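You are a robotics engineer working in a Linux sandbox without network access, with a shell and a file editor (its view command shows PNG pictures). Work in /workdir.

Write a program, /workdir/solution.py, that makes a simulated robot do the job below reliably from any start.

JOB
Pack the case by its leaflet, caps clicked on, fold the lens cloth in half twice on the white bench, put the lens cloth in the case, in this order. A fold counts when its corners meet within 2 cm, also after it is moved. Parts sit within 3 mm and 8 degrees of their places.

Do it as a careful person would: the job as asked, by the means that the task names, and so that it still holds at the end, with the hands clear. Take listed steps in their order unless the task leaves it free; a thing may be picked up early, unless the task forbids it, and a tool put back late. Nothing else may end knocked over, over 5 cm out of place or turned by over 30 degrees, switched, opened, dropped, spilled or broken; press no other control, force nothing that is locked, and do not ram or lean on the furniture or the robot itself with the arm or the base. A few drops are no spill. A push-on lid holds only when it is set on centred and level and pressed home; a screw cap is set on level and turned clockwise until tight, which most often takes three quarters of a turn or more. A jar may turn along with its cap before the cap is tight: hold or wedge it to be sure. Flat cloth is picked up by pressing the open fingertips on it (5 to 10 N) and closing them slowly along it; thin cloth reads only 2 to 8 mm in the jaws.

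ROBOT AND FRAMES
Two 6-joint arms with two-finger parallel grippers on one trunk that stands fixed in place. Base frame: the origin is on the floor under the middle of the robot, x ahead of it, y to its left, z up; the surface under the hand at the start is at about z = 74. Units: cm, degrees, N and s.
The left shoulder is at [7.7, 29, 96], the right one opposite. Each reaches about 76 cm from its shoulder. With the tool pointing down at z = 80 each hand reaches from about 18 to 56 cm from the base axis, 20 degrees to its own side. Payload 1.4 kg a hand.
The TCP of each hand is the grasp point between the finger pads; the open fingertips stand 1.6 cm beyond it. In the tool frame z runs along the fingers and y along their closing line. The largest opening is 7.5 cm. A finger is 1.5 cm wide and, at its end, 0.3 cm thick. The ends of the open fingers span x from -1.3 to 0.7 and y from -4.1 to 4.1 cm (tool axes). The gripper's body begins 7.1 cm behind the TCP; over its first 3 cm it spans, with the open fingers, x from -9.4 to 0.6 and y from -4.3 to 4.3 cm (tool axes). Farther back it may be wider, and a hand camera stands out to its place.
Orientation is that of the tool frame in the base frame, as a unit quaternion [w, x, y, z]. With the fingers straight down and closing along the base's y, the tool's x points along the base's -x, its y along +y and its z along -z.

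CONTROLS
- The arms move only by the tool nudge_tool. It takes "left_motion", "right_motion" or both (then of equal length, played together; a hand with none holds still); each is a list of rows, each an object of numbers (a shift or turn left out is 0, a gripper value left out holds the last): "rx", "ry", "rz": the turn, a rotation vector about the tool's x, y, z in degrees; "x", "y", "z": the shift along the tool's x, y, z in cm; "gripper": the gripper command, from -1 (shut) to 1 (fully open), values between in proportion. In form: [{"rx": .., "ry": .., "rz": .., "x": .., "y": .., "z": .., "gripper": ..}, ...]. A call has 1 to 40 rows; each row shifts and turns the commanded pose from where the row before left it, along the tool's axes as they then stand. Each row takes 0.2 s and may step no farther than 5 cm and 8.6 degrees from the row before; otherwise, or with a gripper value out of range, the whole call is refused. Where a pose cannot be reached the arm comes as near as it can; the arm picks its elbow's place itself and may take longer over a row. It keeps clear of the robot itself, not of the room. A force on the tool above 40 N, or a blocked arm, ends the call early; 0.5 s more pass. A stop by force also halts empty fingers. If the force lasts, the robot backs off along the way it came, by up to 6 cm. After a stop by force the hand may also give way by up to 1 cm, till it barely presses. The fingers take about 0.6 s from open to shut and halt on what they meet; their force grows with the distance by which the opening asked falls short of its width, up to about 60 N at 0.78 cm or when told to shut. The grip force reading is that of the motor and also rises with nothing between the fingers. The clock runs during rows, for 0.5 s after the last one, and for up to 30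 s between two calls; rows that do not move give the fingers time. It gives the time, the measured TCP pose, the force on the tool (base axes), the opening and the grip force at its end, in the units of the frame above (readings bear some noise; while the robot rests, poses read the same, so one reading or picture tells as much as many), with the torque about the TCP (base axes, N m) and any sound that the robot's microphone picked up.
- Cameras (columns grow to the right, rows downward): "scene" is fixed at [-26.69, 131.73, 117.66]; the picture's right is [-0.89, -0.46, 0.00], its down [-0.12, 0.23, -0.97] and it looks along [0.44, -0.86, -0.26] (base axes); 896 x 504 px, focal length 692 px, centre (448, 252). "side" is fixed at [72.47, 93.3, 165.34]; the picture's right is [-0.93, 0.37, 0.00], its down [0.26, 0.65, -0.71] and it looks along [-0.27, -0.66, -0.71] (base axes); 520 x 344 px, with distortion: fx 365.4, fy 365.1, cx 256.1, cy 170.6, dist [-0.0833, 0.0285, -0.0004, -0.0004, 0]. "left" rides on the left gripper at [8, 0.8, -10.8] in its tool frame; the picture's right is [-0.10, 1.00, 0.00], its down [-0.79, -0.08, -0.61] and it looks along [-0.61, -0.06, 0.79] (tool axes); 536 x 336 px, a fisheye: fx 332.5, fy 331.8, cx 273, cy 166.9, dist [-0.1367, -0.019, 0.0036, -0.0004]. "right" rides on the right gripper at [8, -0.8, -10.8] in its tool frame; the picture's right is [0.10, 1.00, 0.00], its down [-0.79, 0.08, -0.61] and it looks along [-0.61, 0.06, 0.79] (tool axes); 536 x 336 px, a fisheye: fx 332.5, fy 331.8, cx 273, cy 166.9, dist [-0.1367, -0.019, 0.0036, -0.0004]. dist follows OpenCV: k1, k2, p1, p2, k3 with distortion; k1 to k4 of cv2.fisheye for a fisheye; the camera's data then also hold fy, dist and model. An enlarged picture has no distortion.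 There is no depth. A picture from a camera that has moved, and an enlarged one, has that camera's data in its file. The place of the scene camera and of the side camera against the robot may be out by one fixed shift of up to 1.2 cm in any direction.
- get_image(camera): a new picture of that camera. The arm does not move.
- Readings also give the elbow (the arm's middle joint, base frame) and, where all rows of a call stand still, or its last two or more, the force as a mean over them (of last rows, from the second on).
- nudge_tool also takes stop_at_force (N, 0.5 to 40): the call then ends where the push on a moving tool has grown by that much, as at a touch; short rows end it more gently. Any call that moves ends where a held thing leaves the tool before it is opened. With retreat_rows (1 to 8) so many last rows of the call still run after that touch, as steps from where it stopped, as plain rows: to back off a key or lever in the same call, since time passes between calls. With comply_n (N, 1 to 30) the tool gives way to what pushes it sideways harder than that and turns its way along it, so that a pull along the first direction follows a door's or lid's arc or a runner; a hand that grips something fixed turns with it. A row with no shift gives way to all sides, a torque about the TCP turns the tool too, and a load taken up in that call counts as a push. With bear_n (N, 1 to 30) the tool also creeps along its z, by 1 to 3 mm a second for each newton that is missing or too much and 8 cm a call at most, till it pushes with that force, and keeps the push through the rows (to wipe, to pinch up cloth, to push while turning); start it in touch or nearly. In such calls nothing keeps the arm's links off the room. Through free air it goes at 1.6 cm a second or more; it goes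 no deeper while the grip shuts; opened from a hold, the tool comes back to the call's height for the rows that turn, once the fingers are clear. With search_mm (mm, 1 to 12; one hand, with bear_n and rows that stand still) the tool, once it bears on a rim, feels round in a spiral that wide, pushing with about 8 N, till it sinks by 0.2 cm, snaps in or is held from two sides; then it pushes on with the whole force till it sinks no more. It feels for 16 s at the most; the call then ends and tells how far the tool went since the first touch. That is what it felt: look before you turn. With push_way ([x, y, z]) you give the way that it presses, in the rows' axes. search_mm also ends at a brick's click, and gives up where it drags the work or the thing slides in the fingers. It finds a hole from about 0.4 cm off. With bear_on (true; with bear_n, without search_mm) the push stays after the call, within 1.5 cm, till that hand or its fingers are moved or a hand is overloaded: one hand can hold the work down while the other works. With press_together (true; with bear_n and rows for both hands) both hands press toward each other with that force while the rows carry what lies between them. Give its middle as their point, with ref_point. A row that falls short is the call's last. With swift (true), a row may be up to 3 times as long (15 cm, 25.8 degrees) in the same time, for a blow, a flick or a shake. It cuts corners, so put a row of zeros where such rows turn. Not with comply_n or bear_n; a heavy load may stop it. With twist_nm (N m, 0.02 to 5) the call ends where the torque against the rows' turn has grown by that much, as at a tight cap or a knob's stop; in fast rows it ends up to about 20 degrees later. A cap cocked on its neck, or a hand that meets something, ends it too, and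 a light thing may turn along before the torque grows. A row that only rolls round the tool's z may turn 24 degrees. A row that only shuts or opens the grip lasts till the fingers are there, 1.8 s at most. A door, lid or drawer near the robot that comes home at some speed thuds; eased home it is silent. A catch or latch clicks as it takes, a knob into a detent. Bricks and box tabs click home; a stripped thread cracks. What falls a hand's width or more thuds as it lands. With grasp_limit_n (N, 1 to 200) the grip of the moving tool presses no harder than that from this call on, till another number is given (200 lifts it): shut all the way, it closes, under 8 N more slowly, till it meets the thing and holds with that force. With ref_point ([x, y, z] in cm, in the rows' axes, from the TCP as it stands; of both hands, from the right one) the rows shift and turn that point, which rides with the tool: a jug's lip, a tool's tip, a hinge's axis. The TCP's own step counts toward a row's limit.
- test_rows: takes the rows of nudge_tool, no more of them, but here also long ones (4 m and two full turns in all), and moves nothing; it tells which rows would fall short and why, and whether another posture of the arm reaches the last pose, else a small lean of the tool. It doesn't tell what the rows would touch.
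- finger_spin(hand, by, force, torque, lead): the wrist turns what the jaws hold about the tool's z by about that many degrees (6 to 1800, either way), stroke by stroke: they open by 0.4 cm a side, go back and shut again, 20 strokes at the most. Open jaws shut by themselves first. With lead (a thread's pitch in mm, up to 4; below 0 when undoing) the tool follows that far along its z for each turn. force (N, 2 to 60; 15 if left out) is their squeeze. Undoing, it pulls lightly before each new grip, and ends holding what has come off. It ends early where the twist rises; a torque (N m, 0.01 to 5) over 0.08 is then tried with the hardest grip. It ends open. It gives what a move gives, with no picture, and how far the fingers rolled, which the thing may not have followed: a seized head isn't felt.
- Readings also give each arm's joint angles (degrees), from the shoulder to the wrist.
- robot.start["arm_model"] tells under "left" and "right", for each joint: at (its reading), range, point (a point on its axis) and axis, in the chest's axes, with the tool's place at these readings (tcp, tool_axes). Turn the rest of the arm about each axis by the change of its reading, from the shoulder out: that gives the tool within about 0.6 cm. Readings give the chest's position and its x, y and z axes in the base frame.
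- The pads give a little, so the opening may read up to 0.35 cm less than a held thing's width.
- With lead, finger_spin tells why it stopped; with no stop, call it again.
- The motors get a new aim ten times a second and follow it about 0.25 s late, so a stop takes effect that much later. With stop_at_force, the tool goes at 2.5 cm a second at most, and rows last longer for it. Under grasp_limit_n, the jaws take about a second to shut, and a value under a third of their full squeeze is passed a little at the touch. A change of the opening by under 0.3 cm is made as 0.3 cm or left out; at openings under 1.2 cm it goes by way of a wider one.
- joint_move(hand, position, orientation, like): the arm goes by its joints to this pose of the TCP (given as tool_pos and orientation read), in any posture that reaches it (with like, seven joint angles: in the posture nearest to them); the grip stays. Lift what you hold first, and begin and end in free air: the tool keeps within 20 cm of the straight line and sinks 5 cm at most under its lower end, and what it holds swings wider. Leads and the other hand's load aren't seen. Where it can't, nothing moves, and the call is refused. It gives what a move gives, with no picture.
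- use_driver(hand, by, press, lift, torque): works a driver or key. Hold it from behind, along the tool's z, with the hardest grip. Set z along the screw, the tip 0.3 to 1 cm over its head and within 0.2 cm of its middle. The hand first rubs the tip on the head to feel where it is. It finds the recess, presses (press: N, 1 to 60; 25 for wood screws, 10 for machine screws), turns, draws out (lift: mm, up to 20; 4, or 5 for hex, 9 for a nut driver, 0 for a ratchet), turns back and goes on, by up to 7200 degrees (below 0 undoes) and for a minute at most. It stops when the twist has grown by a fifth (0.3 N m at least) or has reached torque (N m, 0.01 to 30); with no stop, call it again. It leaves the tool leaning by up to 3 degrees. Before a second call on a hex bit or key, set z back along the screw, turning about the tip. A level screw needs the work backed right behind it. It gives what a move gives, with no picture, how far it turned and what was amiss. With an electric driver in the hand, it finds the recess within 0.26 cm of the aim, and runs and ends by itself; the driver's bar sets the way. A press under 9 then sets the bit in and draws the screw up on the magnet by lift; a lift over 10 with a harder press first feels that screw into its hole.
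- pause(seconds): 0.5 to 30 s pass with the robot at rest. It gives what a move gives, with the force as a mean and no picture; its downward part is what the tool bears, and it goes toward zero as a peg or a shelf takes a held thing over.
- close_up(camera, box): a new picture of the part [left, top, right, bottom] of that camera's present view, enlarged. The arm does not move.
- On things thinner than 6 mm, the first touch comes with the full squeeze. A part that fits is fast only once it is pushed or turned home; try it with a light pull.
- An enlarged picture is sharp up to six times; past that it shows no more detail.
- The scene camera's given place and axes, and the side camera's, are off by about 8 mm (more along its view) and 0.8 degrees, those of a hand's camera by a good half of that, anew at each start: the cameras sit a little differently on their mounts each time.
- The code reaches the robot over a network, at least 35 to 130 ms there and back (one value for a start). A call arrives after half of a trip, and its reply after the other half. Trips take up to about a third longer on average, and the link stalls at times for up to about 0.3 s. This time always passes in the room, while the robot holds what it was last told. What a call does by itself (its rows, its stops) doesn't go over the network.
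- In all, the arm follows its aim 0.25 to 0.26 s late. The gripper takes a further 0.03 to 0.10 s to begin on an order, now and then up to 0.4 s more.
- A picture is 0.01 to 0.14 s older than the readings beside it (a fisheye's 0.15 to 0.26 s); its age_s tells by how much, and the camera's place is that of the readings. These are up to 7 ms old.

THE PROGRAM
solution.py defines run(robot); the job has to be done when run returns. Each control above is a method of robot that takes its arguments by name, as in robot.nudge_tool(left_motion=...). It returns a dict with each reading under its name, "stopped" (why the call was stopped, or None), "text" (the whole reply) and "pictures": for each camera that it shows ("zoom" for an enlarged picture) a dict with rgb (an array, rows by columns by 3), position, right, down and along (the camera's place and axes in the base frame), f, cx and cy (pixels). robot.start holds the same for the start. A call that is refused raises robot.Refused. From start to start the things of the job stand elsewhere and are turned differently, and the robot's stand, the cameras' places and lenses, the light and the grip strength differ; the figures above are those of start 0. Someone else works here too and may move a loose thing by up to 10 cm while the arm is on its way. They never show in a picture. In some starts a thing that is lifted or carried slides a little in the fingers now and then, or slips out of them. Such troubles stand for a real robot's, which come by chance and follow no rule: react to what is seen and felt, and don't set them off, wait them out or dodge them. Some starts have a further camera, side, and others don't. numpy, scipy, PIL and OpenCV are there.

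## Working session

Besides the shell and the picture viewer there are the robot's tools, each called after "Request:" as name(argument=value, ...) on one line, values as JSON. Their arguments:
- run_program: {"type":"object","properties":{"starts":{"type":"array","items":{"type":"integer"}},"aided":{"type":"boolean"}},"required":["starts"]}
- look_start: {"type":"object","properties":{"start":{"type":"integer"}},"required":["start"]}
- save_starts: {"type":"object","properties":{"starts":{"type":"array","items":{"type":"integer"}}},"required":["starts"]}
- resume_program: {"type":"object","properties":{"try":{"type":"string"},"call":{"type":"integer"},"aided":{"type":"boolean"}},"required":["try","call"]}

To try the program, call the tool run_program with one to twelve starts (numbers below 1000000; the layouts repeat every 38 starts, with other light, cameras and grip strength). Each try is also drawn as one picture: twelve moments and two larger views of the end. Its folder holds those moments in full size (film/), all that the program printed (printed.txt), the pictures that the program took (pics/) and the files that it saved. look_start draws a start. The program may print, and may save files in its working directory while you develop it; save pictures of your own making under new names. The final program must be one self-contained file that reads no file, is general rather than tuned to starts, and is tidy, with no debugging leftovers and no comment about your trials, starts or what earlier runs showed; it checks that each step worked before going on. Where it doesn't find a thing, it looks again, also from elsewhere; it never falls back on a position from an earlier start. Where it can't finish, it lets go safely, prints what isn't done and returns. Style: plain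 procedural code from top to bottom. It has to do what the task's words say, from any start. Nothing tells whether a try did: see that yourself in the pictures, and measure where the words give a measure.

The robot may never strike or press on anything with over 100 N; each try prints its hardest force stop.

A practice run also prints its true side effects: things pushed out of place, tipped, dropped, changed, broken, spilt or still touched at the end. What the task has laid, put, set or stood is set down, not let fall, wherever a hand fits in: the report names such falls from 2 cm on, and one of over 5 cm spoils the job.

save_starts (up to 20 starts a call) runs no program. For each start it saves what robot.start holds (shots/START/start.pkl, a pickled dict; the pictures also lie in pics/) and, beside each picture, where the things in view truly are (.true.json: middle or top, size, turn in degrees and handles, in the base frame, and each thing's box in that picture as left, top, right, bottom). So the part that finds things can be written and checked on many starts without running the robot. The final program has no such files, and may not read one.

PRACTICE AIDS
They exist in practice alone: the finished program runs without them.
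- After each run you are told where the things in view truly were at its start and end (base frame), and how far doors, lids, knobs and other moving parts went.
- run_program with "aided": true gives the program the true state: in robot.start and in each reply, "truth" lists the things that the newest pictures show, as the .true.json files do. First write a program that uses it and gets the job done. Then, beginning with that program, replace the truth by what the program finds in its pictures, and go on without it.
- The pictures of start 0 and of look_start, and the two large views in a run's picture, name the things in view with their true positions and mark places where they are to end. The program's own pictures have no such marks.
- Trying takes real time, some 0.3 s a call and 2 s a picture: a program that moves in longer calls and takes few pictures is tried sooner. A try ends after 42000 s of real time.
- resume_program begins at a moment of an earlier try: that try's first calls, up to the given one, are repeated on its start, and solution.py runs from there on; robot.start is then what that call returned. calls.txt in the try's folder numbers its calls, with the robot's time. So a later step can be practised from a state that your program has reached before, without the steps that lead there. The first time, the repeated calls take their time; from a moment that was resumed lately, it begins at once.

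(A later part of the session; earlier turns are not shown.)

```bash
cd /workdir/dev; cat p1.py p2.py
```

```text
"""Packs the lens care kit by its leaflet, folds the lens cloth twice and lays it in the case.

Lengths are in cm and angles in degrees. Poses are 4 x 4 matrices in the base frame.
"""
import functools

import cv2
import numpy as np
from scipy.spatial import ConvexHull
from scipy.spatial.transform import Rotation

BENCH = 74.0
SIDE, OTHER = {'left': 1.0, 'right': -1.0}, {'left': 'right', 'right': 'left'}
LIMITS = np.array([[-148, 173], [-88, 118], [2, 175], [-88, 88], [2, 178], [-118, 118]], float)
UPPER_ARM, FOREARM, ELBOW_BEND = 26.4, np.hypot(24.5, 6.0), np.arctan2(24.5, 6.0)
FULL_OPEN = 7.5

# Colours are relative to the white of the bench.
COLOUR = {
    'blue': (.23, .39, .63), 'foam': (.3, .3, .33), 'black': (.27, .27, .28), 'glass': (.53, .53, .56),
    'silver': (1.08, 1.08, 1.09), 'pink': (1.11, .96, .95), 'tan': (.7, .53, .36), 'bristle': (.33, .3, .28),
    'red': (.8, .25, .23), 'mint': (.7, .88, .75), 'white': (1.15, 1.15, 1.14), 'teal': (.34, .72, .82),
    'green': (.32, .66, .41), 'yellow': (1.02, .84, .2), 'cloth': (1.05, .92, .48)}

# Outline of each round part from its foot up: (height, radius, colour of the band that ends here).
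PROFILE = {
    'loupe': [(0, 2.1, ''), (1.42, 2.1, 'black'), (1.42, 1.78, 'black'), (3.59, 1.78, 'black'), (3.59, 1.28, 'black'),
              (3.2, 1.28, 'black'), (3.2, 0, 'glass')],
    'tin': [(0, 2.21, ''), (.09, 2.3, 'silver'), (2.37, 2.3, 'silver'), (2.37, 2.04, 'silver'), (3.03, 2.04, 'silver'),
            (3.2, 1.81, 'silver'), (3.2, 0, 'pink')],
    'blower': [(0, 1.8, ''), (.1, 1.89, 'red'), (1.6, 1.89, 'red'), (2.6, 2.24, 'red'), (4.3, 2.24, 'red'),
               (6.2, .8, 'red'), (6.2, .57, 'red'), (9.2, .24, 'black'), (9.2, 0, 'black')],
    'brush': [(0, 1, ''), (.08, 1.07, 'tan'), (4.22, 1.07, 'tan'), (4.22, .94, 'tan'), (5.26, .94, 'silver'),
              (6.88, 1.16, 'bristle'), (7.58, .63, 'bristle'), (7.58, 0, 'bristle')],
    'cleaner': [(0, 1.64, ''), (.06, 1.7, 'teal'), (1.82, 1.7, 'teal'), (4.82, 1.7, 'white'), (5.84, 1.7, 'teal'),
                (6.04, 1.49, 'teal'), (6.04, 1.09, 'teal'), (7.04, 1.09, 'white'), (7.04, .6, 'white'),
                (8.15, .6, 'white'), (8.15, 0, 'white')],
    'swab tube': [(0, 1.28, ''), (5.92, 1.28, 'mint'), (5.92, 1.05, 'mint'), (6.67, 1.05, 'mint'), (6.86, .78, 'mint'),
                  (6.86, 0, 'white')],
    'tin cap': [(0, 2.31, ''), (.09, 2.4, 'yellow'), (1.05, 2.4, 'yellow'), (1.14, 2.31, 'yellow'), (1.14, 0, 'yellow')],
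    'swab cap': [(0, 1.33, ''), (.06, 1.39, 'green'), (1.24, 1.39, 'green'), (1.34, 1.29, 'green'), (1.34, 0, 'green')],
    'cleaner cap': [(0, 1.35, ''), (.1, 1.45, 'white'), (2.46, 1.45, 'white'), (2.54, 1.37, 'white'), (2.54, 0, 'white')]}
SHAPE = {name: np.array([p[:2] for p in outline], float) for name, outline in PROFILE.items()}

# The case, in its own frame: the origin is under its middle and the pockets lie toward +y.
CASE_HALF, CASE_RIM, DIVIDER, FOAM_TOP, CASE_FLOOR = np.array([9.7, 16.1]), 2.22, 2.42, 1.76, .42
FOAM_MIDDLE, FOAM_HALF = np.array([0, 9.49]), np.array([9.34, 6.24])
BAY_MIDDLE, BAY_HALF = np.array([0, -6.4]), np.array([9.3, 9.3])
POCKET = {'loupe': (-6.2, 6.4, 2.15), 'tin': (-6.2, 12.6, 2.35), 'blower': (0, 6.4, 1.95),
          'brush': (0, 12.6, 1.15), 'cleaner': (6.2, 6.4, 1.76), 'swab tube': (6.2, 12.6, 1.35)}

W = {}      # the robot, its latest readings and all that is known about the scene


class Trouble(Exception):
    """A step could not be done."""


# ---------------------------------------------------------------- geometry and arm model

def rot(v):
    return cv2.Rodrigues(np.radians(np.asarray(v, float)))[0]


def pose(R, p):
    T = np.eye(4)
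    T[:3, :3], T[:3, 3] = R, p
    return T


def shift(x=0.0, y=0.0, z=0.0):
    return pose(np.eye(3), [x, y, z])


def twist(v):
    """The pose of a six-vector: shift, then rotation vector."""
    return pose(rot(v[3:]), v[:3])


def inv(T):
    return pose(T[:3, :3].T, -T[:3, :3].T @ T[:3, 3])


def between(A, B):
    """The six-vector that leads from pose A to pose B, in A's axes."""
    D = inv(A) @ B
    return np.r_[D[:3, 3], Rotation.from_matrix(D[:3, :3]).as_rotvec(degrees=True)]


def apply(T, points):
    return np.asarray(points, float) @ T[:3, :3].T + T[:3, 3]


def norm(v):
    return np.linalg.norm(v, axis=-1)


def unit(v):
    return v / (norm(v)[..., None] + 1e-12)


def direction(angle):
    return np.stack([np.cos(np.radians(angle)), np.sin(np.radians(angle))], -1)


def bearing(v):
    return np.degrees(np.arctan2(v[1], v[0]))


def tool(p, yaw=0.0, pitch=0.0):
    """Fingers down at p, leaning forward by pitch and turned about the vertical by yaw."""
    return pose(rot([0, 0, yaw]) @ rot([0, 180 - pitch, 0]), p)


def chain(hand, q):
    """The tool's pose, and a point and the direction of each joint axis, at joint angles q."""
    s = SIDE[hand]
    points = np.array([[6, 30 * s, 92], [8, 30 * s, 96], [8, 30 * s, 122.4], [32.5, 30 * s, 128.4],
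                       [39.9, 30 * s, 128.4], [43.4, 30 * s, 128.4]])
    axes = np.array([[0, 0, -s], [0, 1, 0], [0, 1, 0], [0, 1, 0], [0, 0, s], [-s, 0, 0]])
    T, moved_points, moved_axes = np.eye(4), [], []
    for p, a, angle in zip(points, axes, q - np.array([0, 0, 90, 0, 90, 0])):
        moved_points.append(apply(T, p))
        moved_axes.append(T[:3, :3] @ a)
        R = rot(a * angle)
        T = T @ pose(R, p - R @ p)
    return T @ tool([56.53, 30 * s, 124.0], 0, 90), np.array(moved_points), np.array(moved_axes)


def forward(hand, q):
    return chain(hand, q)[0]


def joints_for(hand, T):
    """Joint angles for one pose or an array of poses; the elbow is past straight where the arm is too short."""
    s = SIDE[hand]
    x, z, p = T[..., :3, 0], T[..., :3, 2], T[..., :3, 3]
    wrist = p - 16.63 * z - 4.4 * x - [6, 30 * s, 96]
    azimuth = np.arctan2(wrist[..., 1], wrist[..., 0])
    c, n = np.cos(azimuth), np.sin(azimuth)
    z_out, z_side = z[..., 0] * c + z[..., 1] * n, z[..., 1] * c - z[..., 0] * n
    x_out, x_side = x[..., 0] * c + x[..., 1] * n, x[..., 1] * c - x[..., 0] * n
    dip = np.arctan2(-z[..., 2], z_out)
    dip = np.where(dip < -np.pi / 2, dip + 2 * np.pi, dip)
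    swing = np.arcsin(np.clip(z_side, -1, 1))
    r = np.hypot(wrist[..., 0], wrist[..., 1]) - 2 - 7.4 * np.cos(dip)
    h = wrist[..., 2] + 7.4 * np.sin(dip)
    k = (r * r + h * h - UPPER_ARM ** 2 - FOREARM ** 2) / (2 * UPPER_ARM * FOREARM)
    bend = np.arccos(np.clip(k, -1, 1))
    shoulder = np.arctan2(r, h) - np.arctan2(FOREARM * np.sin(bend), UPPER_ARM + FOREARM * np.cos(bend))
    elbow = bend - ELBOW_BEND
    roll = np.arctan2(np.cos(swing) * x_side - np.sin(swing) * (x_out * np.cos(dip) - x[..., 2] * np.sin(dip)),
                      -x_out * np.sin(dip) - x[..., 2] * np.cos(dip))
    return np.degrees(np.stack([-s * azimuth, shoulder, elbow + np.pi / 2 - 3 * np.maximum(k - 1, 0),
                                dip - shoulder - elbow, np.pi / 2 + s * swing, -s * roll], -1))


def joint_room(hand, T):
    """How many degrees the nearest joint stays from its limit or the elbow from straight."""
    q = np.array([joints_for(hand, T), joints_for(hand, shift(*-W['drift'][hand]) @ T) - W['offset'][hand]])
    return np.minimum(np.minimum(q - LIMITS[:, 0], LIMITS[:, 1] - q).min(-1), (q[..., 2] - 17) / 2).min(0)


def jacobian(hand, q, T):
    """Shift and turn of the frame T, in its own axes, for one degree of each joint."""
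    _, points, axes = chain(hand, q)
    return np.vstack([(np.radians(np.cross(axes, T[:3, 3] - points)) @ T[:3, :3]).T, (axes @ T[:3, :3]).T])


def read_pose(hand):
    w, x, y, z = W['reply'][hand + '_orientation']
    return pose(Rotation.from_quat([x, y, z, w]).as_matrix(), W['reply'][hand + '_tool_pos'])


def read_joints(hand):
    return joints_for(hand, read_pose(hand))


def steering(hand, q):
    """Degrees of each joint for one cm of the tool along each base axis."""
    return np.linalg.inv(jacobian(hand, q, shift(*forward(hand, q)[:3, 3])))[:, :3]


def joint_error(hand, steer):
    """By how much the joints differ from their readings: fixed offsets, and a bounded drift of the tool."""
    drift = steer @ W['drift'][hand]
    return W['offset'][hand] + drift / max(1, abs(drift).max() / 10)


def tool_now(hand):
    """Where the tool really is, by the calibration."""
    q = read_joints(hand)
    return forward(hand, q + joint_error(hand, steering(hand, q)))


def height_of(name):
    return SHAPE[name][:, 0].max()


def opening(hand):
    return W['reply'][hand + '_width']


# ---------------------------------------------------------------- pictures

def make_view(hand, picture):
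    """A hand camera's picture in bench-white units, with its optics and the arms' state."""
    rgb, fisheye = picture['rgb'].astype(np.float32), picture.get('model') == 'fisheye'
    top = rgb.max(2)
    pale = (rgb.min(2) > .6 * top) & (top > 40)
    if fisheye and pale.any():
        W['whites'][hand].append(np.median(rgb[pale & (top >= np.percentile(top[pale], 60))], 0))
    white = np.median(W['whites'][hand] or [np.full(3, 160)], 0)
    axes = Rotation.from_matrix(np.array([picture['right'], picture['down'], picture['along']]).T).as_matrix()
    view = {'hand': hand, 'image': rgb / np.float32(white), 'white': white, 'q': read_joints(hand),
            'steer': steering(hand, read_joints(hand)), 'opening': opening(hand),
            'other hand': (tool_now(OTHER[hand]), opening(OTHER[hand])),
            'given': inv(read_pose(hand)) @ pose(axes, picture['position']),
            'f': np.array([picture['f'], picture.get('fy', picture['f'])]),
            'centre': np.array([picture['cx'], picture['cy']]), 'dist': picture['dist'] if fisheye else None}
    place_view(view)
    return view


def place_view(view):
    """Sets the view's tool and camera pose by the present calibration."""
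    view['tool'] = forward(view['hand'], view['q'] + joint_error(view['hand'], view['steer']))
    view['camera'] = view['tool'] @ W['mount'][view['hand']] @ view['given']


def lens(view, angle):
    if view['dist'] is None:
        return np.tan(np.minimum(angle, 1.45))
    k, t = view['dist'], np.minimum(angle, 1.2)
    t2 = t * t
    return t * (1 + t2 * (k[0] + t2 * (k[1] + t2 * (k[2] + t2 * k[3]))))


def project(view, points):
    v = apply(inv(view['camera']), points)
    r = np.hypot(v[..., 0], v[..., 1]) + 1e-9
    return view['centre'] + view['f'] * v[..., :2] * (lens(view, np.arctan2(r, v[..., 2])) / r)[..., None]


def rays(view, pixels):
    n = (pixels - view['centre']) / view['f']
    table = np.linspace(0, 1.2, 600)
    angle = np.interp(norm(n), lens(view, table), table)[..., None]
    return np.concatenate([unit(n) * np.sin(angle), np.cos(angle)], -1) @ view['camera'][:3, :3].T


def in_picture(view, pixels):
    h, w = view['image'].shape[:2]
    ok = (pixels[..., 0] > 3) & (pixels[..., 0] < w - 4) & (pixels[..., 1] > 3) & (pixels[..., 1] < h - 4)
    return ok if view['dist'] is None else ok & (norm((pixels - view['centre']) / view['f']) < .83)


def sample(image, pixels):
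    """The image's values at an array of pixels of any shape."""
    flat = pixels.reshape(-1, 2).astype(np.float32)
    grid = np.pad(flat, ((0, 1024 - len(flat) % 1024), (0, 0))).reshape(-1, 1024, 2)
    values = cv2.remap(image, grid[..., 0], grid[..., 1], cv2.INTER_LINEAR, borderMode=cv2.BORDER_REPLICATE)
    return values.reshape((-1,) + image.shape[2:])[:len(flat)].reshape(pixels.shape[:-1] + image.shape[2:])


def likeness(seen, colour, spread=.09):
    """How well seen colours match a colour, from 0 to 1, allowing for shade."""
    colour = np.asarray(colour, np.float32)
    shade = np.clip((seen * colour).sum(-1) / (colour * colour).sum(-1), .5, 1.25)[..., None]
    return np.exp(-.5 * ((seen / shade - colour) ** 2).sum(-1) / spread ** 2 / 2)


# ---------------------------------------------------------------- what the cameras should see

def hit_convex(origin, directions, planes):
    """Distance along each ray to a convex body given by its planes (normal, offset)."""
    slope = directions @ planes[:, :3].T
    t = -(planes[:, :3] @ origin + planes[:, 3]) / np.where(abs(slope) < 1e-9, 1e-9, slope)
    enter, leave = np.where(slope < 0, t, 0).max(-1), np.where(slope >= 0, t, np.inf).min(-1)
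    return np.where(enter < leave, enter, np.inf)


def box_planes(low, high):
    return np.c_[np.vstack([np.eye(3), -np.eye(3)]), np.r_[-np.array(high), low]]


def hit_case(origin, directions):
    """Distance to the case and the colour there, for rays in the case's frame."""
    t = hit_convex(origin, directions, box_planes([*-CASE_HALF, 0], [*CASE_HALF, CASE_RIM]))
    rim, divider, top, floor = (origin[:2] + directions[:, :2] * (z - origin[2]) / (directions[:, 2:] - 1e-9)
                                for z in (CASE_RIM, DIVIDER, FOAM_TOP, CASE_FLOOR))
    foam = ((abs(rim) < FOAM_MIDDLE + FOAM_HALF).all(1) & (divider[:, 1] > FOAM_MIDDLE[1] - FOAM_HALF[1])
            & (abs(top - FOAM_MIDDLE) < FOAM_HALF).all(1))
    colour = np.where(foam[:, None], COLOUR['foam'], COLOUR['blue'])
    level = np.where(foam, FOAM_TOP, np.nan)
    for x, y, r in POCKET.values():
        inside = foam & (norm(top - [x, y]) < r)
        colour[inside & (norm(floor - [x, y]) < r)] = COLOUR['blue']
        level[inside] = CASE_FLOOR
    return np.where(np.isnan(level), t, (level - origin[2]) / (directions[:, 2] - 1e-9)), colour


def bands(name):
    """Each band of a round part as the line a * radius + b * height = c, with (a, b) pointing out."""
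    step = unit(np.diff(SHAPE[name], axis=0))
    a, b = step[:, 0], -step[:, 1]
    return a, b, a * SHAPE[name][:-1, 1] + b * SHAPE[name][:-1, 0]


def band_colours(name):
    return np.array([COLOUR[p[2]] for p in PROFILE[name][1:]]) * (.6 + .4 * np.maximum(bands(name)[1], 0))[:, None]


def hit_part(name, origin, directions):
    """Distance to a round part and the colour there, for rays in the part's frame."""
    (a, b, c), shape = bands(name), SHAPE[name]
    A, B, C = (directions[:, :2] ** 2).sum(1)[:, None], directions[:, :2] @ origin[:2, None], origin[:2] @ origin[:2]
    u, v = c - b * origin[2], -b * directions[:, 2:]
    square = a * a * (B * B - A * C) - 2 * B * u * v + A * u * u + C * v * v
    t = (u * v - a * a * B - a * np.sqrt(abs(square))) / (a * a * A - v * v + 1e-15)
    at = np.stack([origin[2] + t * directions[:, 2:], np.sqrt(abs(A * t * t + 2 * B * t + C))], -1) - shape[:-1]
    step = np.diff(shape, axis=0)
    along = (at * step).sum(-1) / (step * step).sum(-1)
    on = (square >= 0) & (t > 0) & (along >= 0) & (along <= 1) & (abs(at[..., 1] * a + at[..., 0] * b) < 1e-3)
    t = np.where(on, t, np.inf)
    return t.min(1), band_colours(name)[t.argmin(1)]


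@functools.lru_cache()
def hand_hulls(width):
    """The planes of the two fingers, the palm and the wrist, all taken a little larger than they are."""
    fingers = [ConvexHull([[x, s * (width / 2 + y), z] for z, xs, ys in ((1.8, (.9, -1), (-.1, .5)), (-7.3, (1, -9.6), (-.1, 2.9)))
                           for x in xs for y in ys]).equations for s in (1, -1)]
    return fingers + [box_planes([-9.5, -7, -12], [1, 7, -6]), box_planes([-9, -4.5, -26], [10, 4.5, -10])]


def hidden_by_hands(view, directions, distance=np.inf, both=True):
    """Which rays meet the camera's own hand, or the other one, before the distance."""
    bodies = [(view['tool'], hand_hulls(view['opening'])[:3]), (view['other hand'][0], hand_hulls(view['other hand'][1]))]
    return np.min([hit_convex(apply(inv(T), view['camera'][:3, 3]), directions @ T[:3, :3], planes)
                   for T, hulls in bodies[:1 + both] for planes in hulls], 0) < distance


def expect(view, pixels, scene):
    """For each pixel the index of the thing seen (-1 bench, -2 unknown) and its colour."""
    directions, origin = rays(view, pixels), view['camera'][:3, 3]
    nearest, index, colour = np.full(len(pixels), np.inf), np.full(len(pixels), -1), np.ones((len(pixels), 3))
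    for i, (name, T) in enumerate(scene.items()):
        o, d = apply(inv(T), origin), directions @ T[:3, :3]
        near = np.flatnonzero(norm(np.cross(d, o - [0, 0, 3])) < (20 if name == 'case' else 6.5))
        if len(near):
            t, c = hit_case(o, d[near]) if name == 'case' else hit_part(name, o, d[near])
            closer = t < nearest[near]
            nearest[near[closer]], index[near[closer]], colour[near[closer]] = t[closer], i, c[closer]
    index[hidden_by_hands(view, directions, nearest) | ~in_picture(view, pixels)] = -2
    return index, colour


def line_points(a, b, spacing):
    """Points along a line, each with its direction."""
    a, b = np.array(a, float), np.array(b, float)
    n = max(1, round(norm(b - a) / spacing))
    return np.c_[a + np.outer((np.arange(n) + .5) / n, b - a), np.tile(unit(b - a), (n, 1))]


def ring_points(x, y, z, r, spacing):
    t = np.linspace(0, 2 * np.pi, max(8, round(2 * np.pi * r / spacing)), endpoint=False)
    return np.c_[x + r * np.cos(t), y + r * np.sin(t), z + 0 * t, -np.sin(t), np.cos(t), 0 * t]


def model_edges(name, eye):
    """Points and directions of all edges that a thing may show to an eye, in the thing's frame."""
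    edges = []
    if name == 'case':
        square = np.array([[1, -1], [1, 1], [-1, 1], [-1, -1]])
        outer, inner = CASE_HALF * square, FOAM_MIDDLE + FOAM_HALF * square
        for corners, heights in ((outer, [CASE_RIM] * 4), (outer, [0] * 4), (inner, [FOAM_TOP] * 4),
                                 (inner, [DIVIDER] + [CASE_RIM] * 3)):
            edges += [line_points([*corners[i - 1], z], [*corners[i], z], .5) for i, z in enumerate(heights)]
        edges += [ring_points(x, y, z, r, .3) for x, y, r in POCKET.values() for z in (FOAM_TOP, CASE_FLOOR)]
        return np.vstack(edges)
    shape = SHAPE[name]
    edges += [ring_points(0, 0, z, r, .15) for z, r in shape if r > 0]
    for low, high, a, b, c in zip(shape[:-1], shape[1:], *bands(name)):
        if a * norm(eye[:2]) > abs(c - b * eye[2]):
            for s in (1, -1):
                t = np.arctan2(eye[1], eye[0]) + s * np.arccos((c - b * eye[2]) / (a * norm(eye[:2])))
                edges.append(line_points(*([r * np.cos(t), r * np.sin(t), z] for z, r in (low, high)), .15))
    return np.vstack(edges)


# ---------------------------------------------------------------- fitting things to pictures

def measure_edges(view, name, scene, reach):
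    """Seeks the thing's visible edges within reach (cm) of where they should be.

    Gives each edge point's miss (cm), how that changes with the thing's pose, and whether an edge was seen.
    """
    T, eye = scene[name], view['camera'][:3, 3]
    edges = model_edges(name, apply(inv(T), eye))
    pixels = project(view, apply(T, edges[:, :3]))
    across = unit(project(view, apply(T, edges[:, :3] + .01 * edges[:, 3:])) - pixels)[:, ::-1] * [1, -1]
    scale = view['f'][0] / norm(apply(T, edges[:, :3]) - eye)
    probes = pixels + np.array([-2.5, -.15, .15, 2.5])[:, None, None] * across
    index, colour = expect(view, probes.reshape(-1, 2), scene)
    index, colour = index.reshape(4, -1), colour.reshape(4, -1, 3)
    keep = ((index > -2).all(0) & (index[1:3] == list(scene).index(name)).any(0) & (norm(colour[1] - colour[2]) > .1)
            & (norm(colour[0] - colour[1]) < .15) & (norm(colour[2] - colour[3]) < .15))
    if not keep.any():
        return np.zeros(0), np.zeros((0, 6)), np.zeros(0, bool)
    points, pixels, across, scale = edges[keep, :3], pixels[keep], across[keep], scale[keep]
    before, after = colour[1, keep, None], colour[2, keep, None]
    span = np.clip(reach * np.median(scale), 2.5, 60)
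    s = np.arange(-span - 2.5, span + 2.6, .5)
    line, along = pixels[:, None] + s[:, None] * across[:, None], across[:, None, ::-1] * [1, -1]
    strip = cv2.GaussianBlur(sum(sample(view['image'], line + k * along) for k in (-1.2, 0, 1.2)) / 3, (5, 1), 1)
    contrast, slope = after - before, strip[:, 7:-3] - strip[:, 3:-7]
    # Where the two sides differ only by shade or gloss, either may be the brighter one.
    sure = (norm(unit(after) - unit(before)) > .1) | (abs(np.log(norm(after) / norm(before))) > 1)
    rise = np.where(sure, (slope * unit(contrast - .75 * contrast.mean(-1, keepdims=True))).sum(-1), norm(slope))
    merit, s = rise, s[5:-5]
    if span > 5:
        wrong = ((strip[:, :-10] - before) ** 2).sum(-1) + ((strip[:, 10:] - after) ** 2).sum(-1)
        cap = np.where(sure, .4 * norm(contrast), .1)
        merit = (np.minimum(rise, cap) + .05 * rise) * np.exp(-wrong * sure / .4 - .5 * (s / span) ** 2)
    rows, best = np.arange(len(points)), np.clip(merit.argmax(1), 1, len(s) - 2)
    left, peak, right = rise[rows, best - 1], rise[rows, best], rise[rows, best + 1]
    miss = s[best] + .5 * np.clip(.5 * (left - right) / np.minimum(left - 2 * peak + right, -1e-6), -1, 1)
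    change = np.stack([((project(view, apply(T @ twist(d), points)) - pixels) * across).sum(1) / .01
                       for d in .01 * np.eye(6)], 1)
    return miss / scale, change / scale[:, None], peak > .025 + .05 * (norm(contrast) * sure)[:, 0]


def fit(views, name, guess, spread, reaches):
    """Moves a thing from the guess, within the spread of its six coordinates, till its edges match the views.

    Gives the pose, the share of the edge points in sight that match, their number, and the weight matrix of the pose.
    """
    scene, prior = {**W['scene'], name: guess}, np.diag(np.array(spread, float) ** -2)
    for reach in reaches:
        miss, change, seen = (np.concatenate(m) for m in zip(*(measure_edges(v, name, scene, reach) for v in views)))
        noise, drift, step = .02 + .12 * reach, between(guess, scene[name]), np.zeros(6)
        for power in (1, 1, 1, 2, 2, 2):
            weight = seen / (1 + ((miss - change @ step) / (2 * noise)) ** 2) ** power / noise ** 2 / 8
            information = change.T @ (change * weight[:, None])
            step = np.linalg.solve(information + prior, change.T @ (weight * miss) - prior @ drift)
        scene[name] = scene[name] @ twist(step)
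    matched = (seen & (abs(miss - change @ step) < .1)).sum()
    return scene[name], matched / max(len(miss), 1), len(miss), information
```

```bash
cd /workdir/dev; cat p3.py p4.py
```

```text
# ---------------------------------------------------------------- moving the arms

SLACK = np.array([.15, .9, .3, .45, .45, .4])       # degrees by which each joint trails its command
STIFFNESS = np.array([1.4, 1.4, 1.4, .175, .175, .175])     # N m per degree


def call(tool_name, **arguments):
    W['reply'] = getattr(W['robot'], tool_name)(**arguments)
    W['heard'] += ' '.join(line for line in W['reply']['text'].split('\n') if line.startswith('heard'))
    return W['reply']


def path_to(A, B, step=3.0, turn=6.0, least=1):
    """Poses along the straight way from A to B, without A."""
    v = between(A, B)
    n = max(least, int(np.ceil(max(norm(v[:3]) / step, norm(v[3:]) / turn))))
    return [A @ twist(v * k / n) for k in range(1, n + 1)]


def paths_to(starts, ends, step=3.0, turn=6.0):
    """Straight ways for each hand in ends, all with the same number of poses."""
    n = max(len(path_to(starts[hand], T, step, turn)) for hand, T in ends.items())
    return {hand: path_to(starts[hand], T, step, turn, n) for hand, T in ends.items()}


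def send(angles, widths=None, **how):
    """Commands each hand through its list of joint angles; tells whether all rows ran."""
    poses, grips = {hand: [W['command'][hand]] for hand in angles}, []
    for i, row in enumerate(zip(*angles.values())):
        ways = paths_to({hand: way[-1] for hand, way in poses.items()},
                        {hand: forward(hand, q) for hand, q in zip(angles, row)}, 4.9, 8.4)
        for hand, way in ways.items():
            poses[hand] += way
        grips += [{} if widths is None else {'gripper': float(min(2 * widths[i] / FULL_OPEN - 1, 1))}] * len(way)
    for i in range(0, len(grips), 40):
        rows = {hand + '_motion': [dict(zip(('x', 'y', 'z', 'rx', 'ry', 'rz'), map(float, between(A, B))), **grip)
                                   for A, B, grip in zip(way[i:], way[i + 1:], grips[i:i + 40])]
                for hand, way in poses.items()}
        reply = call('nudge_tool', **rows, **how, grasp_limit_n=max(W['squeeze'][hand] for hand in angles))
        for hand, way in poses.items():
            W['command'][hand] = way[:i + 41][-1]
            if reply['stopped'] or how or 'out of reach' in reply['text']:
                anchor(hand, read_pose(hand))
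        if reply['stopped']:
            return False
    return True


def learn_sag(hand, before):
    """Updates the middle of each joint's dead band from a move in free air that began at these angles."""
    q, sag = read_joints(hand), W['sag'][hand]
    lag = joints_for(hand, W['command'][hand]) - q
    found = np.where(abs(q - before) > .12, lag - SLACK * np.sign(q - before), np.clip(sag, lag - SLACK, lag + SLACK))
    W['sag'][hand] = np.clip(sag + .3 * (found - sag), -1.5, 1.5)


def motor_angles(hand, T):
    """What the joints read when the tool really is at the pose, or as near to it as they go."""
    low, high = LIMITS[:, 0] + [1, 1, 16, 1, 1, 1], LIMITS[:, 1] - 1
    q = real = np.clip(joints_for(hand, T), low, high)
    for _ in range(4):
        q = np.clip(real - joint_error(hand, steering(hand, q)), low, high)
    return q


def anchor(hand, command):
    """Commands a pose by the joints, after which the commanded pose is known exactly."""
    call('joint_move', hand=hand, position=command[:3, 3].tolist(),
         orientation=np.roll(Rotation.from_matrix(command[:3, :3]).as_quat(), 1).tolist())
    W['command'][hand] = command


def follow(ways, width=None, **how):
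    """Runs each hand along its list of poses, each joint's command leading by its dead band."""
    angles = {}
    for hand, poses in ways.items():
        q = np.array([read_joints(hand)] + [motor_angles(hand, T) for T in poses])
        angles[hand] = q[1:] + W['sag'][hand] + SLACK * np.tanh(np.diff(q, axis=0) / .05)
    return send(angles, None if width is None else np.broadcast_to(width, len(poses)), **how)


def glide(hand, T, step=3.0, width=None):
    return follow({hand: path_to(tool_now(hand), T, step, 2.5 * step)}, width)


def set_fingers(hand, widths):
    """Runs the fingers through the widths while the arm's command stays."""
    return send({hand: [joints_for(hand, W['command'][hand])] * len(widths)}, widths)


def miss_of(hand, goal, grip):
    """Shift and turn (base axes) still needed to bring the frame grip, which rides on the tool, to the goal."""
    now = tool_now(hand) @ grip
    v = between(now, goal)
    return np.r_[now[:3, :3] @ v[:3], now[:3, :3] @ v[3:]]


def settle(hand, goal, grip=np.eye(4), within=(.1, .1, .2, 1.5, 1.5, 3), tries=8):
    """Brings the frame grip to the goal although the joints stick and slip, by moving few of them at a time."""
    extra = np.zeros(6)
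    for _ in range(tries):
        miss = miss_of(hand, goal, grip) / within
        if max(norm(miss[:2]), *abs(miss[2:])) < 1:
            return True
        q = read_joints(hand)
        now = tool_now(hand)
        J = jacobian(hand, joints_for(hand, now), shift(*(now @ grip)[:3, 3])) / np.array(within)[:, None]
        options = []
        for subset in range(1, 64):
            moving = np.array([subset >> i & 1 for i in range(6)], bool)
            K = J * moving
            step = np.linalg.solve(K.T @ K + .05 * np.eye(6), K.T @ miss)
            step = np.sign(step) * np.maximum(abs(step), np.minimum(SLACK, .3))
            options.append((((miss - K @ step) ** 2).sum() + ((K * np.minimum(SLACK, .3) / 2) ** 2).sum(), step))
        step = min(options, key=lambda option: option[0])[1]
        if not send({hand: [q + step + W['sag'][hand] + np.sign(step) * (SLACK + extra)]}):
            return False
        learn_sag(hand, q)
        stuck = (step != 0) & ((read_joints(hand) - q) * np.sign(step) < .12)
        extra = np.where(stuck, np.minimum(extra + .1, .6), 0)
    return False


# ---------------------------------------------------------------- keeping clear

def hand_points(width):
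    """Points on the outside of the fingers, the palm, the wrist and the camera, in the tool frame."""
    points = []
    for z in (1.6, 1, .3, -.5, -1.5, -2.8, -4.2, -5.6, -7.1):
        front, thick = -.9 + .98 * (z - 1.6), .35 + .22 * (1.6 - z)
        points += [(x, s * (width / 2 + y), z) for x in np.linspace(front, .7, 2 + int((.7 - front) / 1.3))
                   for y in (0, thick) for s in (1, -1)]
    points += [(x, y, z) for x in np.linspace(-9.4, .7, 6) for y in np.linspace(-4.5, 4.5, 7) for z in (-7.1, -10.1)]
    points += [(-4.4 + r * np.cos(t), r * np.sin(t), z) for r, z in ((3.2, -13), (4.5, -16), (4.5, -20), (4.5, -24))
               for t in np.arange(12) * np.pi / 6]
    points += [(x, y, z) for x in (2.5, 4.5, 6.5, 8.3, 10.2) for y in (-2.3, -.8, .8, 2.3) for z in (-10.2, -13)]
    return np.array(points)


def part_points(name):
    return np.vstack([ring_points(0, 0, z, r, 1)[:, :3] for z, r in SHAPE[name] if r > 0])


def obstacles(points, skip=()):
    """For each of the blocks and discs that the scene is made of: how far beside it the points lie, and its top."""
    def beside(xy, middle, half):
        return np.maximum(abs(xy[..., 0] - middle[0]) - half[0], abs(xy[..., 1] - middle[1]) - half[1])

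    yield beside(points, (0, 0), (17, 45)), 85.5                        # the robot's own beam and shoulders
    yield np.hypot(points[..., 0] - 6.5, abs(points[..., 1]) - 30) - 5.5, 140.0
    for name, T in W['scene'].items():
        if name == 'case':
            local = apply(inv(T), points)
            edge = beside(local, (0, 0), CASE_HALF)
            yield edge, BENCH + FOAM_TOP
            yield abs(edge + .18) - .18, BENCH + CASE_RIM
            yield beside(local, (0, 3.08), (CASE_HALF[0], .18)), BENCH + DIVIDER
            for front, top in ((13, 4), (14.5, 8), (16, 13), (18, 28)):     # the leaflet leans back behind the case
                yield beside(local, (front + 20, 3), (20, 28)), BENCH + top
        elif name not in skip:
            outline = np.vstack([SHAPE[name], (SHAPE[name][1:] + SHAPE[name][:-1]) / 2])
            if T[2, 2] > .95:
                distance = norm(points[..., :2] - T[:2, 3])
                for z, r in outline:
                    if ((outline >= (z, r)).all(1)).sum() == 1:
                        yield distance - r, T[2, 3] + z
            else:
                for z, r in outline:
                    middle = apply(T, [0, 0, z])
                    yield norm(points[..., :2] - middle[:2]) - r, middle[2] + r * norm(T[:2, 2])


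def floor_under(points, margin, skip=()):
    """The height of the highest thing within the margin of each point, seen from above."""
    height = np.full(points.shape[:-1], BENCH)
    for distance, top in obstacles(points, skip):
        height[(distance < margin) & (height < top)] = top
    return height


def floor_map(margin, skip=()):
    return floor_under(grid_points(*[np.arange(-100, 100, .4)] * 2), margin, skip).reshape(500, 500)


def on_map(heights, points):
    return heights[tuple(np.clip(points[..., i] * 2.5 + 250.5, 0, 499).astype(int) for i in (0, 1))]


def crowding(clouds, skip=()):
    """For each cloud of points a cost that grows as it nears things; about 1 where it all but touches one."""
    cost = np.exp((BENCH - clouds[..., 2].min(-1)) / .3)
    for distance, top in obstacles(clouds, skip):
        cost += np.exp(np.minimum(-np.maximum(distance, clouds[..., 2] - top).min(-1) / .3, 9))
    return cost


def placed_points(poses, points):
    return np.einsum('nij,kj->nki', poses[:, :3, :3], points) + poses[:, None, :3, 3]


def heading(T):
    """Yaw and pitch of a tool pose."""
    yaw = np.degrees(np.arctan2(-T[0, 1], T[1, 1]))
    along = rot([0, 0, -yaw]) @ T[:3, 2]
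    return np.array([yaw, np.degrees(np.arctan2(along[0], -along[2]))])


def route(hand, A, B, width, load=()):
    """Poses from A to B along the lowest and shortest curve that clears everything, or None.

    load is a held thing's name and points on it, in the tool frame.
    """
    points = np.vstack([hand_points(width), *load[1:]])
    qa, qb = joints_for(hand, A), joints_for(hand, B)
    t = np.linspace(0, 1, 20 + int(max(norm(B[:2, 3] - A[:2, 3]), norm(qb - qa) / 4)))[:, None]
    poses = np.array([forward(hand, q) for q in qa + t * (qb - qa)])
    cloud = placed_points(poses, points) - poses[:, None, :3, 3]
    pulls = np.array([(0, 0)] + [(r * np.cos(a), r * np.sin(a)) for r in (10, 24) for a in np.arange(8) * np.pi / 4])
    ways = (A[:2, 3] + t * t * (3 - 2 * t) * (B[:2, 3] - A[:2, 3]) + 3 * t * (1 - t) ** 2 * pulls[:, None, None]
            + 3 * t * t * (1 - t) * pulls[:, None]).reshape(-1, len(t), 2)
    run = np.cumsum(norm(np.diff(ways, axis=1, prepend=ways[:, :1])), 1)
    swept = ways[:, :, None] + cloud[..., :2]
    poses, options = np.tile(poses, (len(ways), 1, 1, 1)), []
    for margin, penalty in ((2.2, 0), (1.5, 2), (.9, 6), (.4, 12)):
        need = (on_map(floor_map(margin, load[:1]), swept) + margin - cloud[..., 2]).max(-1)
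        need = np.maximum(need, min(A[2, 3], B[2, 3]))
        need[:, [0, -1]] = np.maximum(need[:, [0, -1]], [A[2, 3], B[2, 3]])
        heights = (need[:, None] - np.maximum(abs(run[..., None] - run[:, None]) - 1.2, 0)).max(-1)
        poses[..., :3, 3] = np.dstack([ways, heights])
        room = joint_room(hand, poses).min(1)
        cost = (penalty + .12 * run[:, -1] + heights.max(1) / 2 + heights.mean(1) / 2 + np.maximum(4 - room, 0) / 2
                + np.where(room > min(0, *joint_room(hand, np.array([A, B]))) - 4, 0, np.inf))
        options.append((cost.min(), poses[cost.argmin()].copy()))
        if cost.min() < heights.min() + 12:
            break
    cost, poses = min(options, key=lambda option: option[0])
    if np.isinf(cost):
        return None
    poses = np.array([A] + path_to(A, poses[0], .5) + list(poses) + path_to(poses[-1], B, .5))
    rows = np.cumsum(np.maximum(norm(np.diff(poses[:, :3, 3], axis=0)) / (2 if load else 3),
                                abs(np.diff(joints_for(hand, poses), axis=0)).max(1) / 7))
    return list(poses[1:][np.diff(np.floor(rows), prepend=0) > 0]) + [B]


def travel(hand, T, width=None, load=()):
    poses = route(hand, tool_now(hand), T, max(opening(hand), width or 0), load)
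    if poses is None:
        raise Trouble('there is no free way for the %s hand' % hand)
    if not follow({hand: poses}, width):
        raise Trouble('the %s hand met something on its way' % hand)


def park(hand):
    """Takes the hand out of the way, to where its camera overlooks the case."""
    place = np.array([26, 44 * SIDE[hand], 103])
    target = apply(W['scene'].get('case', shift(55, -20)), [-3, 6, 0])
    travel(hand, tool(place, bearing(target - place), 25), FULL_OPEN)


# ---------------------------------------------------------------- finding things

FINGERTIPS = np.array([[.6, 3.98, 1.5], [.6, -3.98, 1.5]])
ON_BENCH = np.array([1.5, 1.5, .001, .001, .001, .001])     # how far the six coordinates of a standing part may be off
ANY_CASE = np.array([5, 5, 2, 5, 5, 8])
SAME_CASE = np.array([.3, .3, .2, .4, .4, .4])


def look(hand):
    return make_view(hand, W['robot'].get_image(camera=hand)['pictures'][hand])


def close_look(view, middle, radius):
    """An enlarged picture of a ball around the middle, taken from where the view was taken."""
    h, w = view['image'].shape[:2]
    half = min(view['f'][0] * radius / norm(middle - view['camera'][:3, 3]), h / 2 - 1)
    u, v = np.clip(project(view, middle), half, [w - half, h - half])
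    box = [int(u - half), int(v - half), int(u + half), int(v + half)]
    return make_view(view['hand'], W['robot'].close_up(camera=view['hand'], box=box)['pictures']['zoom'])


def usable(view, pixels):
    """Which pixels show the room rather than the hand."""
    if 'free' not in view:
        h, w = view['image'].shape[:2]
        grid = np.mgrid[1:h + 2:3, 1:w + 2:3][::-1].transpose(1, 2, 0).astype(float)
        view['free'] = ~hidden_by_hands(view, rays(view, grid), both=False)
    cell = np.clip(pixels // 3, 0, np.array(view['free'].shape[::-1]) - 1).astype(int)
    return in_picture(view, pixels) & view['free'][cell[..., 1], cell[..., 0]]


def grid_points(xs, ys, z=BENCH):
    x, y = np.meshgrid(xs, ys, indexing='ij')
    return np.stack([x.ravel(), y.ravel(), np.full(x.size, z)], 1)


def search_case(view):
    """The place and turn at which the bay, the foam and the bench around them match best."""
    bay = grid_points(np.linspace(-8, 8, 4), np.linspace(-14, 1, 4), CASE_FLOOR)
    foam = grid_points([-8.7, -3.1, 3.1, 8.5], [4.3, 9.6, 15], FOAM_TOP)
    around = np.array([[x, y, 0] for x in (-12, 0, 12) for y in (-19, -7, 7, 19) if x or abs(y) > 9])
    colours = np.array([COLOUR['blue']] * len(bay) + [COLOUR['foam']] * len(foam) + [(1, 1, 1)] * len(around))
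    places, best = grid_points(np.arange(32, 82, 1.2), np.arange(-55, 35, 1.2)), []
    for yaw in range(-30, 31, 10):
        pixels = project(view, places[:, None] + np.vstack([bay, foam, around]) @ rot([0, 0, yaw]).T)
        score = ((likeness(sample(view['image'], pixels), colours) - .4) * usable(view, pixels)).sum(1)
        best.append((score.max() - abs(yaw) / 20, pose(rot([0, 0, yaw]), places[score.argmax()])))
    return max(best, key=lambda entry: entry[0])[1]


def see_case(view):
    """The case as this view shows it, with the weight matrix of that pose; None if it is not seen well."""
    for attempt in range(2):
        if attempt or 'case' in W['scene']:
            guess = search_case(view) if attempt else W['scene']['case']
            T, share, count, information = fit([view], 'case', guess, ANY_CASE, (3, 3, 2, 1, .5, .3, .15, .15))
            if share > .55 and share * count > 90:
                return T, information
    return None


def align(views, held=()):
    """Takes out what is left of the arm's error in views from one pose, by the case's edges; tells whether that worked.

    What the hand holds moves along with it.
    """
    def correct(change):
        for view in views:
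            view['tool'], view['camera'] = change @ view['tool'], change @ view['camera']
        for name in held:
            W['scene'][name] = change @ W['scene'][name]

    case, first = W['scene']['case'], views[0]['tool']
    for wide in ((1, .6), (3, 2, 1.2, .6)):
        for reaches in (wide, (.4, .2, .15)):
            T, share, count, _ = fit(views, 'case', case, SAME_CASE, reaches)
            correct(case @ inv(T))
        if share > .5 and count > 60:
            return True
        correct(first @ inv(views[0]['tool']))
    return False


def see_fingertips(views):
    """Pixels of the two open fingertips: the ends of what stays dark in all of a hand's views."""
    bright = cv2.GaussianBlur(np.max([np.minimum(v['image'].max(2), .8) for v in views], 0), (0, 0), .6)
    dark = cv2.resize(bright, None, fx=4, fy=4, interpolation=cv2.INTER_CUBIC) < .55
    labels = cv2.connectedComponents(dark.astype(np.uint8))[1]
    tips = []
    for tip in FINGERTIPS:
        u, v = (4 * project(views[0], apply(views[0]['tool'], tip + [0, tip[1] / 5, -3.5]))).astype(int)
        left = max(u - 200, 0)
        near = labels[v - 40:v + 40, left:u + 200]
        rows, columns = np.nonzero(labels[:, left:u + 200] == np.bincount(near[near > 0], minlength=1).argmax())
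        tips.append([(left + columns[rows < rows.min() + 6].mean() + .5) / 4 - .5, rows.min() / 4 - .5])
    return np.array(tips)


def calibrate(sightings, tips):
    """Finds the joints' errors, the cameras' mounts and the case's place that best explain the sightings."""
    prior = np.r_[np.tile([.5, .8, 1, 4, 2.5, 2.5, 2, 1.2, .8, .6, .4, .6, .4, .4, .4], 2), 50, 50, 30]
    roots = [np.linalg.cholesky(np.linalg.inv(np.linalg.inv(information + 1e-6 * np.eye(6))
                                              + np.diag([.08] * 3 + [.2] * 3) ** 2)).T for _, _, information in sightings]
    first, home = W['scene']['case'], joints_for('left', tool([32, 13, 96]))

    def misfits(x):
        groups = []
        for hand, part in zip(SIDE, x[:30].reshape(2, 15)):
            W['offset'][hand], W['drift'][hand], W['mount'][hand] = part[:6], part[6:9], twist(part[9:])
            near_home = forward(hand, home + part[:6])[:3, 3] + part[6:9] - forward(hand, home)[:3, 3]
            groups.append(np.r_[near_home / .6, 0, 0, 0])
        W['scene']['case'] = first @ twist(np.r_[x[30:32], 0, 0, 0, x[32]])
        for (view, seen, _), root in zip(sightings, roots):
            place_view(view)
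            groups.append(root @ between(seen, inv(view['camera']) @ W['scene']['case']))
        for view, pixels in tips:
            place_view(view)
            groups.append(np.r_[(project(view, apply(view['tool'], FINGERTIPS)) - pixels).ravel() / 1.5, 0, 0])
        return np.array(groups)

    x = np.zeros(33)
    for turn in range(7 if tips else 3):
        r = misfits(x)
        J = np.stack([(misfits(x + d) - r) / .01 for d in .01 * np.eye(33)], -1).reshape(-1, 33)
        weight = np.repeat(1 / (1 + (turn > 1) * (r * r).sum(1) / 25), 6)
        x = x - np.linalg.solve(J.T @ (J * weight[:, None]) + np.diag(prior ** -2), J.T @ (weight * r.ravel()) + x / prior ** 2)
    return norm(misfits(x))


def part_score(view, name, places, axis):
    """How much the view looks like the part with its foot at each place, and how much of it is in sight there."""
    shape, (a, b, _), colours = SHAPE[name], bands(name), band_colours(name)
    eye = view['camera'][:3, 3] - places - axis * height_of(name) / 2
    up, aside = unit(eye) @ axis[:, None], unit(np.cross(axis, eye))
    out, toward = np.sqrt(abs(1 - up * up)), np.cross(aside, axis)

    def spots(z, r, angle):
        return (places[:, None] + (r * np.cos(angle))[..., None] * toward[:, None]
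                + (r * np.sin(angle))[..., None] * aside[:, None] + z[..., None] * axis)

    z, r = (shape[1:] + shape[:-1]).T / 2
    area = norm(np.diff(shape, axis=0)) * r
    band = np.repeat(np.flatnonzero((area > .06 * area.sum()) & (a > -.5)), 3)
    angle = np.resize([-1, 0, 1], len(band)) * np.where(a[band] > .5, .8, 2.1)
    pixels = project(view, spots(z[band], r[band], angle))
    weight = area[band] * np.maximum(a[band] * np.cos(angle) * out + b[band] * up, 0) * np.where(a[band] > .5, 1, 1.8)
    free = weight * usable(view, pixels)
    inside = (likeness(sample(view['image'], pixels), colours[band]) * free).sum(1) / (free.sum(1) + 1e-6)

    angle = np.arange(12) * np.pi / 6 + np.pi / 12
    rise, wide = -np.cos(angle) * out, np.hypot(np.cos(angle) * up, np.sin(angle))
    outer = (rise[..., None] * shape[:, 0] + wide[..., None] * shape[:, 1]).argmax(-1)
    rim = spots(shape[outer, 0], shape[outer, 1], np.arctan2(np.sin(angle), np.cos(angle) * up))
    normal = spots(rise, wide, np.arctan2(np.sin(angle), np.cos(angle) * up)) - places[:, None]
    pixels = project(view, rim + np.array([-.3, .3])[:, None, None, None] * normal)
    step = np.minimum(norm(np.diff(sample(view['image'], pixels), axis=0)[0]) / .25, 1)
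    seen = usable(view, pixels).all(0)
    outline = (step * seen).sum(1) / (seen.sum(1) + 1e-6)
    return inside * outline, free.sum(1) / weight.sum(1) * seen.mean(1) * np.minimum(1, 35 / norm(eye)) ** 2


def combined_score(views, name, places, axis=np.array([0, 0, 1])):
    total, sight = np.zeros(len(places)), np.zeros(len(places))
    for view in views:
        near = usable(view, project(view, places + 1.5 * axis)) & (norm(places - view['camera'][:3, 3]) < 55)
        if near.any():
            score, share = part_score(view, name, places[near], axis)
            total[near] += score * share
            sight[near] += share
    return total / (sight + .1)


def ground_places(step=.4):
    """Points of the bench and of the case on which a loose part could rest."""
    places = grid_points(np.arange(-32, 16, step), np.arange(-41, 55, step), 0)
    inside = (abs(places[:, :2]) < CASE_HALF).all(1)
    places[inside, 2] = np.where(places[inside, 1] < FOAM_MIDDLE[1] - FOAM_HALF[1], CASE_FLOOR, FOAM_TOP)
    places = apply(W['scene']['case'], places)
    return places[places[:, 0] > 15]


def vacant(places, radius):
    """Which of the places have no known part within the radius."""
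    return np.all([norm(places[:, :2] - T[:2, 3]) > SHAPE[name][0, 1] + radius - .3
                   for name, T in W['scene'].items() if name in SHAPE] + [np.ones(len(places))], 0)


def find_parts(views):
    """Puts the parts into the scene that the views show standing on the bench, the plainest first."""
    places = ground_places()
    places = places[floor_under(places, 1) == BENCH]
    scores = {name: combined_score(views, name, places) for name in SHAPE}
    while scores:
        scores = {name: score * vacant(places, SHAPE[name][0, 1]) for name, score in scores.items()}
        name = max(scores, key=lambda n: scores[n].max())
        score = scores.pop(name)
        if score.max() > .3:
            W['scene'][name] = fit(views, name, shift(*places[score.argmax()]), ON_BENCH, (.5, .3, .15))[0]


def see_part(views, name, guesses, spread, least=.5):
    """The part's pose near the first guess that fits well, or else near the best; None if none fits."""
    found = None
    for guess in guesses:
        T, share, count, _ = fit(views, name, guess, spread, (.8, .5, .3, .15, .1))
        if share > least and count > 30:
            found, least = T, share
        if least > .75:
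            break
    return found


def search_part(views, name, places):
    """The pose of a part that the views show standing or lying at one of the places, or None."""
    radius, half = SHAPE[name][:, 1].max(), height_of(name) / 2
    places = places[vacant(places, SHAPE[name][0, 1])]
    score = combined_score(views, name, places)
    if score.max() > .3:
        found = see_part(views, name, [shift(*places[score.argmax()])], ON_BENCH + [0, 0, .2, 0, 0, 0], .6)
        if found is not None:
            return found
    options = []
    for R in Rotation.from_euler('ZY', [(yaw, 90) for yaw in range(0, 360, 15)], degrees=True).as_matrix():
        feet = places[::3] + [0, 0, radius] - half * R[:, 2]
        score = combined_score(views, name, feet, R[:, 2])
        options.append((score.max(), pose(R, feet[score.argmax()])))
    options.sort(key=lambda option: -option[0])
    return see_part(views, name, [T for score, T in options[:4] if score > .25], [.3, .6, .6, 10, 5, .001], .6)


def best_view(hands, targets, need):
    """The hand and pose that show most of what is still needed at the target points, and what they show of each."""
    best, middle = (0, None, None, None), np.average(targets, axis=0, weights=need + 1e-6)
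    spots = [np.r_[middle[:2] + (x, y), z] for x in (-20, -10, 0, 10) for y in range(-30, 31, 10) for z in (92, 100)]
    poses = np.array([tool(p, yaw, pitch) for p in spots for yaw in range(-90, 91, 30) for pitch in (-35, -20, -5, 10)])
    for hand in hands:
        view = W['open view'][hand]
        fine = poses[(joint_room(hand, poses) > 4) & (poses[:, 1, 3] * SIDE[hand] > -22)]
        cloud = placed_points(fine, hand_points(FULL_OPEN)[::3])
        fine = fine[(cloud[..., 2] > floor_under(cloud, 3) + 3).all(1)]
        if len(fine):
            local = np.einsum('nji,nkj->nki', fine[:, :3, :3], targets - fine[:, None, :3, 3])
            sight = (fine @ inv(view['tool']) @ view['camera'])[:, None, :3, 3] - targets
            worth = (usable(view, project(view, apply(view['tool'], local))) * np.minimum(1, 33 / norm(sight)) ** 2
                     * np.minimum(1, unit(sight)[..., 2] / .75) ** 2)
            i = (worth @ need).argmax()
            best = max(best, (worth[i] @ need, hand, fine[i], worth[i]), key=lambda entry: entry[0])
    if best[1] is None:
        raise Trouble('no hand can look at the place')
    return best[1:]


def use(hand):
    """Gets the other hand out of the way."""
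    if W['active'] not in (None, hand):
        park(W['active'])
    W['active'] = hand


def survey():
    """Looks over the bench, calibrates both arms on the case and finds the parts."""
    sightings, views = [], []

    def sight(hand, T):
        travel(hand, T, FULL_OPEN)
        view = W['open view'][hand] = look(hand)
        views.append(view)
        seen = see_case(view)
        if seen:
            W['scene'].setdefault('case', pose(rot([0, 0, np.degrees(seen[0][1, 0])]), [*seen[0][:2, 3], BENCH]))
            sightings.append((view, inv(view['camera']) @ seen[0], seen[1]))
            calibrate(sightings, [])
        return seen

    for hand in SIDE:
        anchor(hand, tool([28, 20 * SIDE[hand], 101]))
    park('left')
    for hand in ('right', 'left'):
        use(hand)
        s = SIDE[hand]
        for y, yaw in ((-22, 0), (-5, 30), (-38, -10)):
            if 'case' not in W['scene']:
                sight(hand, tool([31, y, 97], yaw, 3))
        if 'case' not in W['scene']:
            raise Trouble('the case is not in sight')
        case = W['scene']['case']
        for x, y, yaw, pitch in (((-18, -8, 15, 12), (-11, 9, 45, 20), (-10, 9, -20, 20), (-15, 6, 20, 33)) if s < 0 else
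                                 ((-20, 22, -30, 12), (-12, 15, -70, 20), (-12, 15, -5, 20), (-15, 15, -30, 33))):
            for T in (case @ tool([x - back, y, 14.5], yaw, pitch) for back in (0, 4, 8)):
                if joint_room(hand, T) > 3 and route(hand, tool_now(hand), T, FULL_OPEN):
                    sight(hand, T)
                    break
        targets = apply(case, grid_points(np.arange(-31, 9, 3), np.arange(-40, 41, 4), 2))
        targets = targets[(abs(apply(inv(case), targets)[:, :2]) > CASE_HALF).any(1)]
        need = np.where(s * (targets[:, 1] - case[1, 3]) > -10, 1.0, .2)
        for _ in range(3):
            _, T, worth = best_view([hand], targets, need)
            sight(hand, T)
            need = need * (1 - .8 * worth)
    calibrate(sightings, [(W['open view'][h], see_fingertips([v for v in views if v['hand'] == h])) for h in SIDE])
    for view in views:
        place_view(view)
        align([view])
    find_parts(views)
    return views
```

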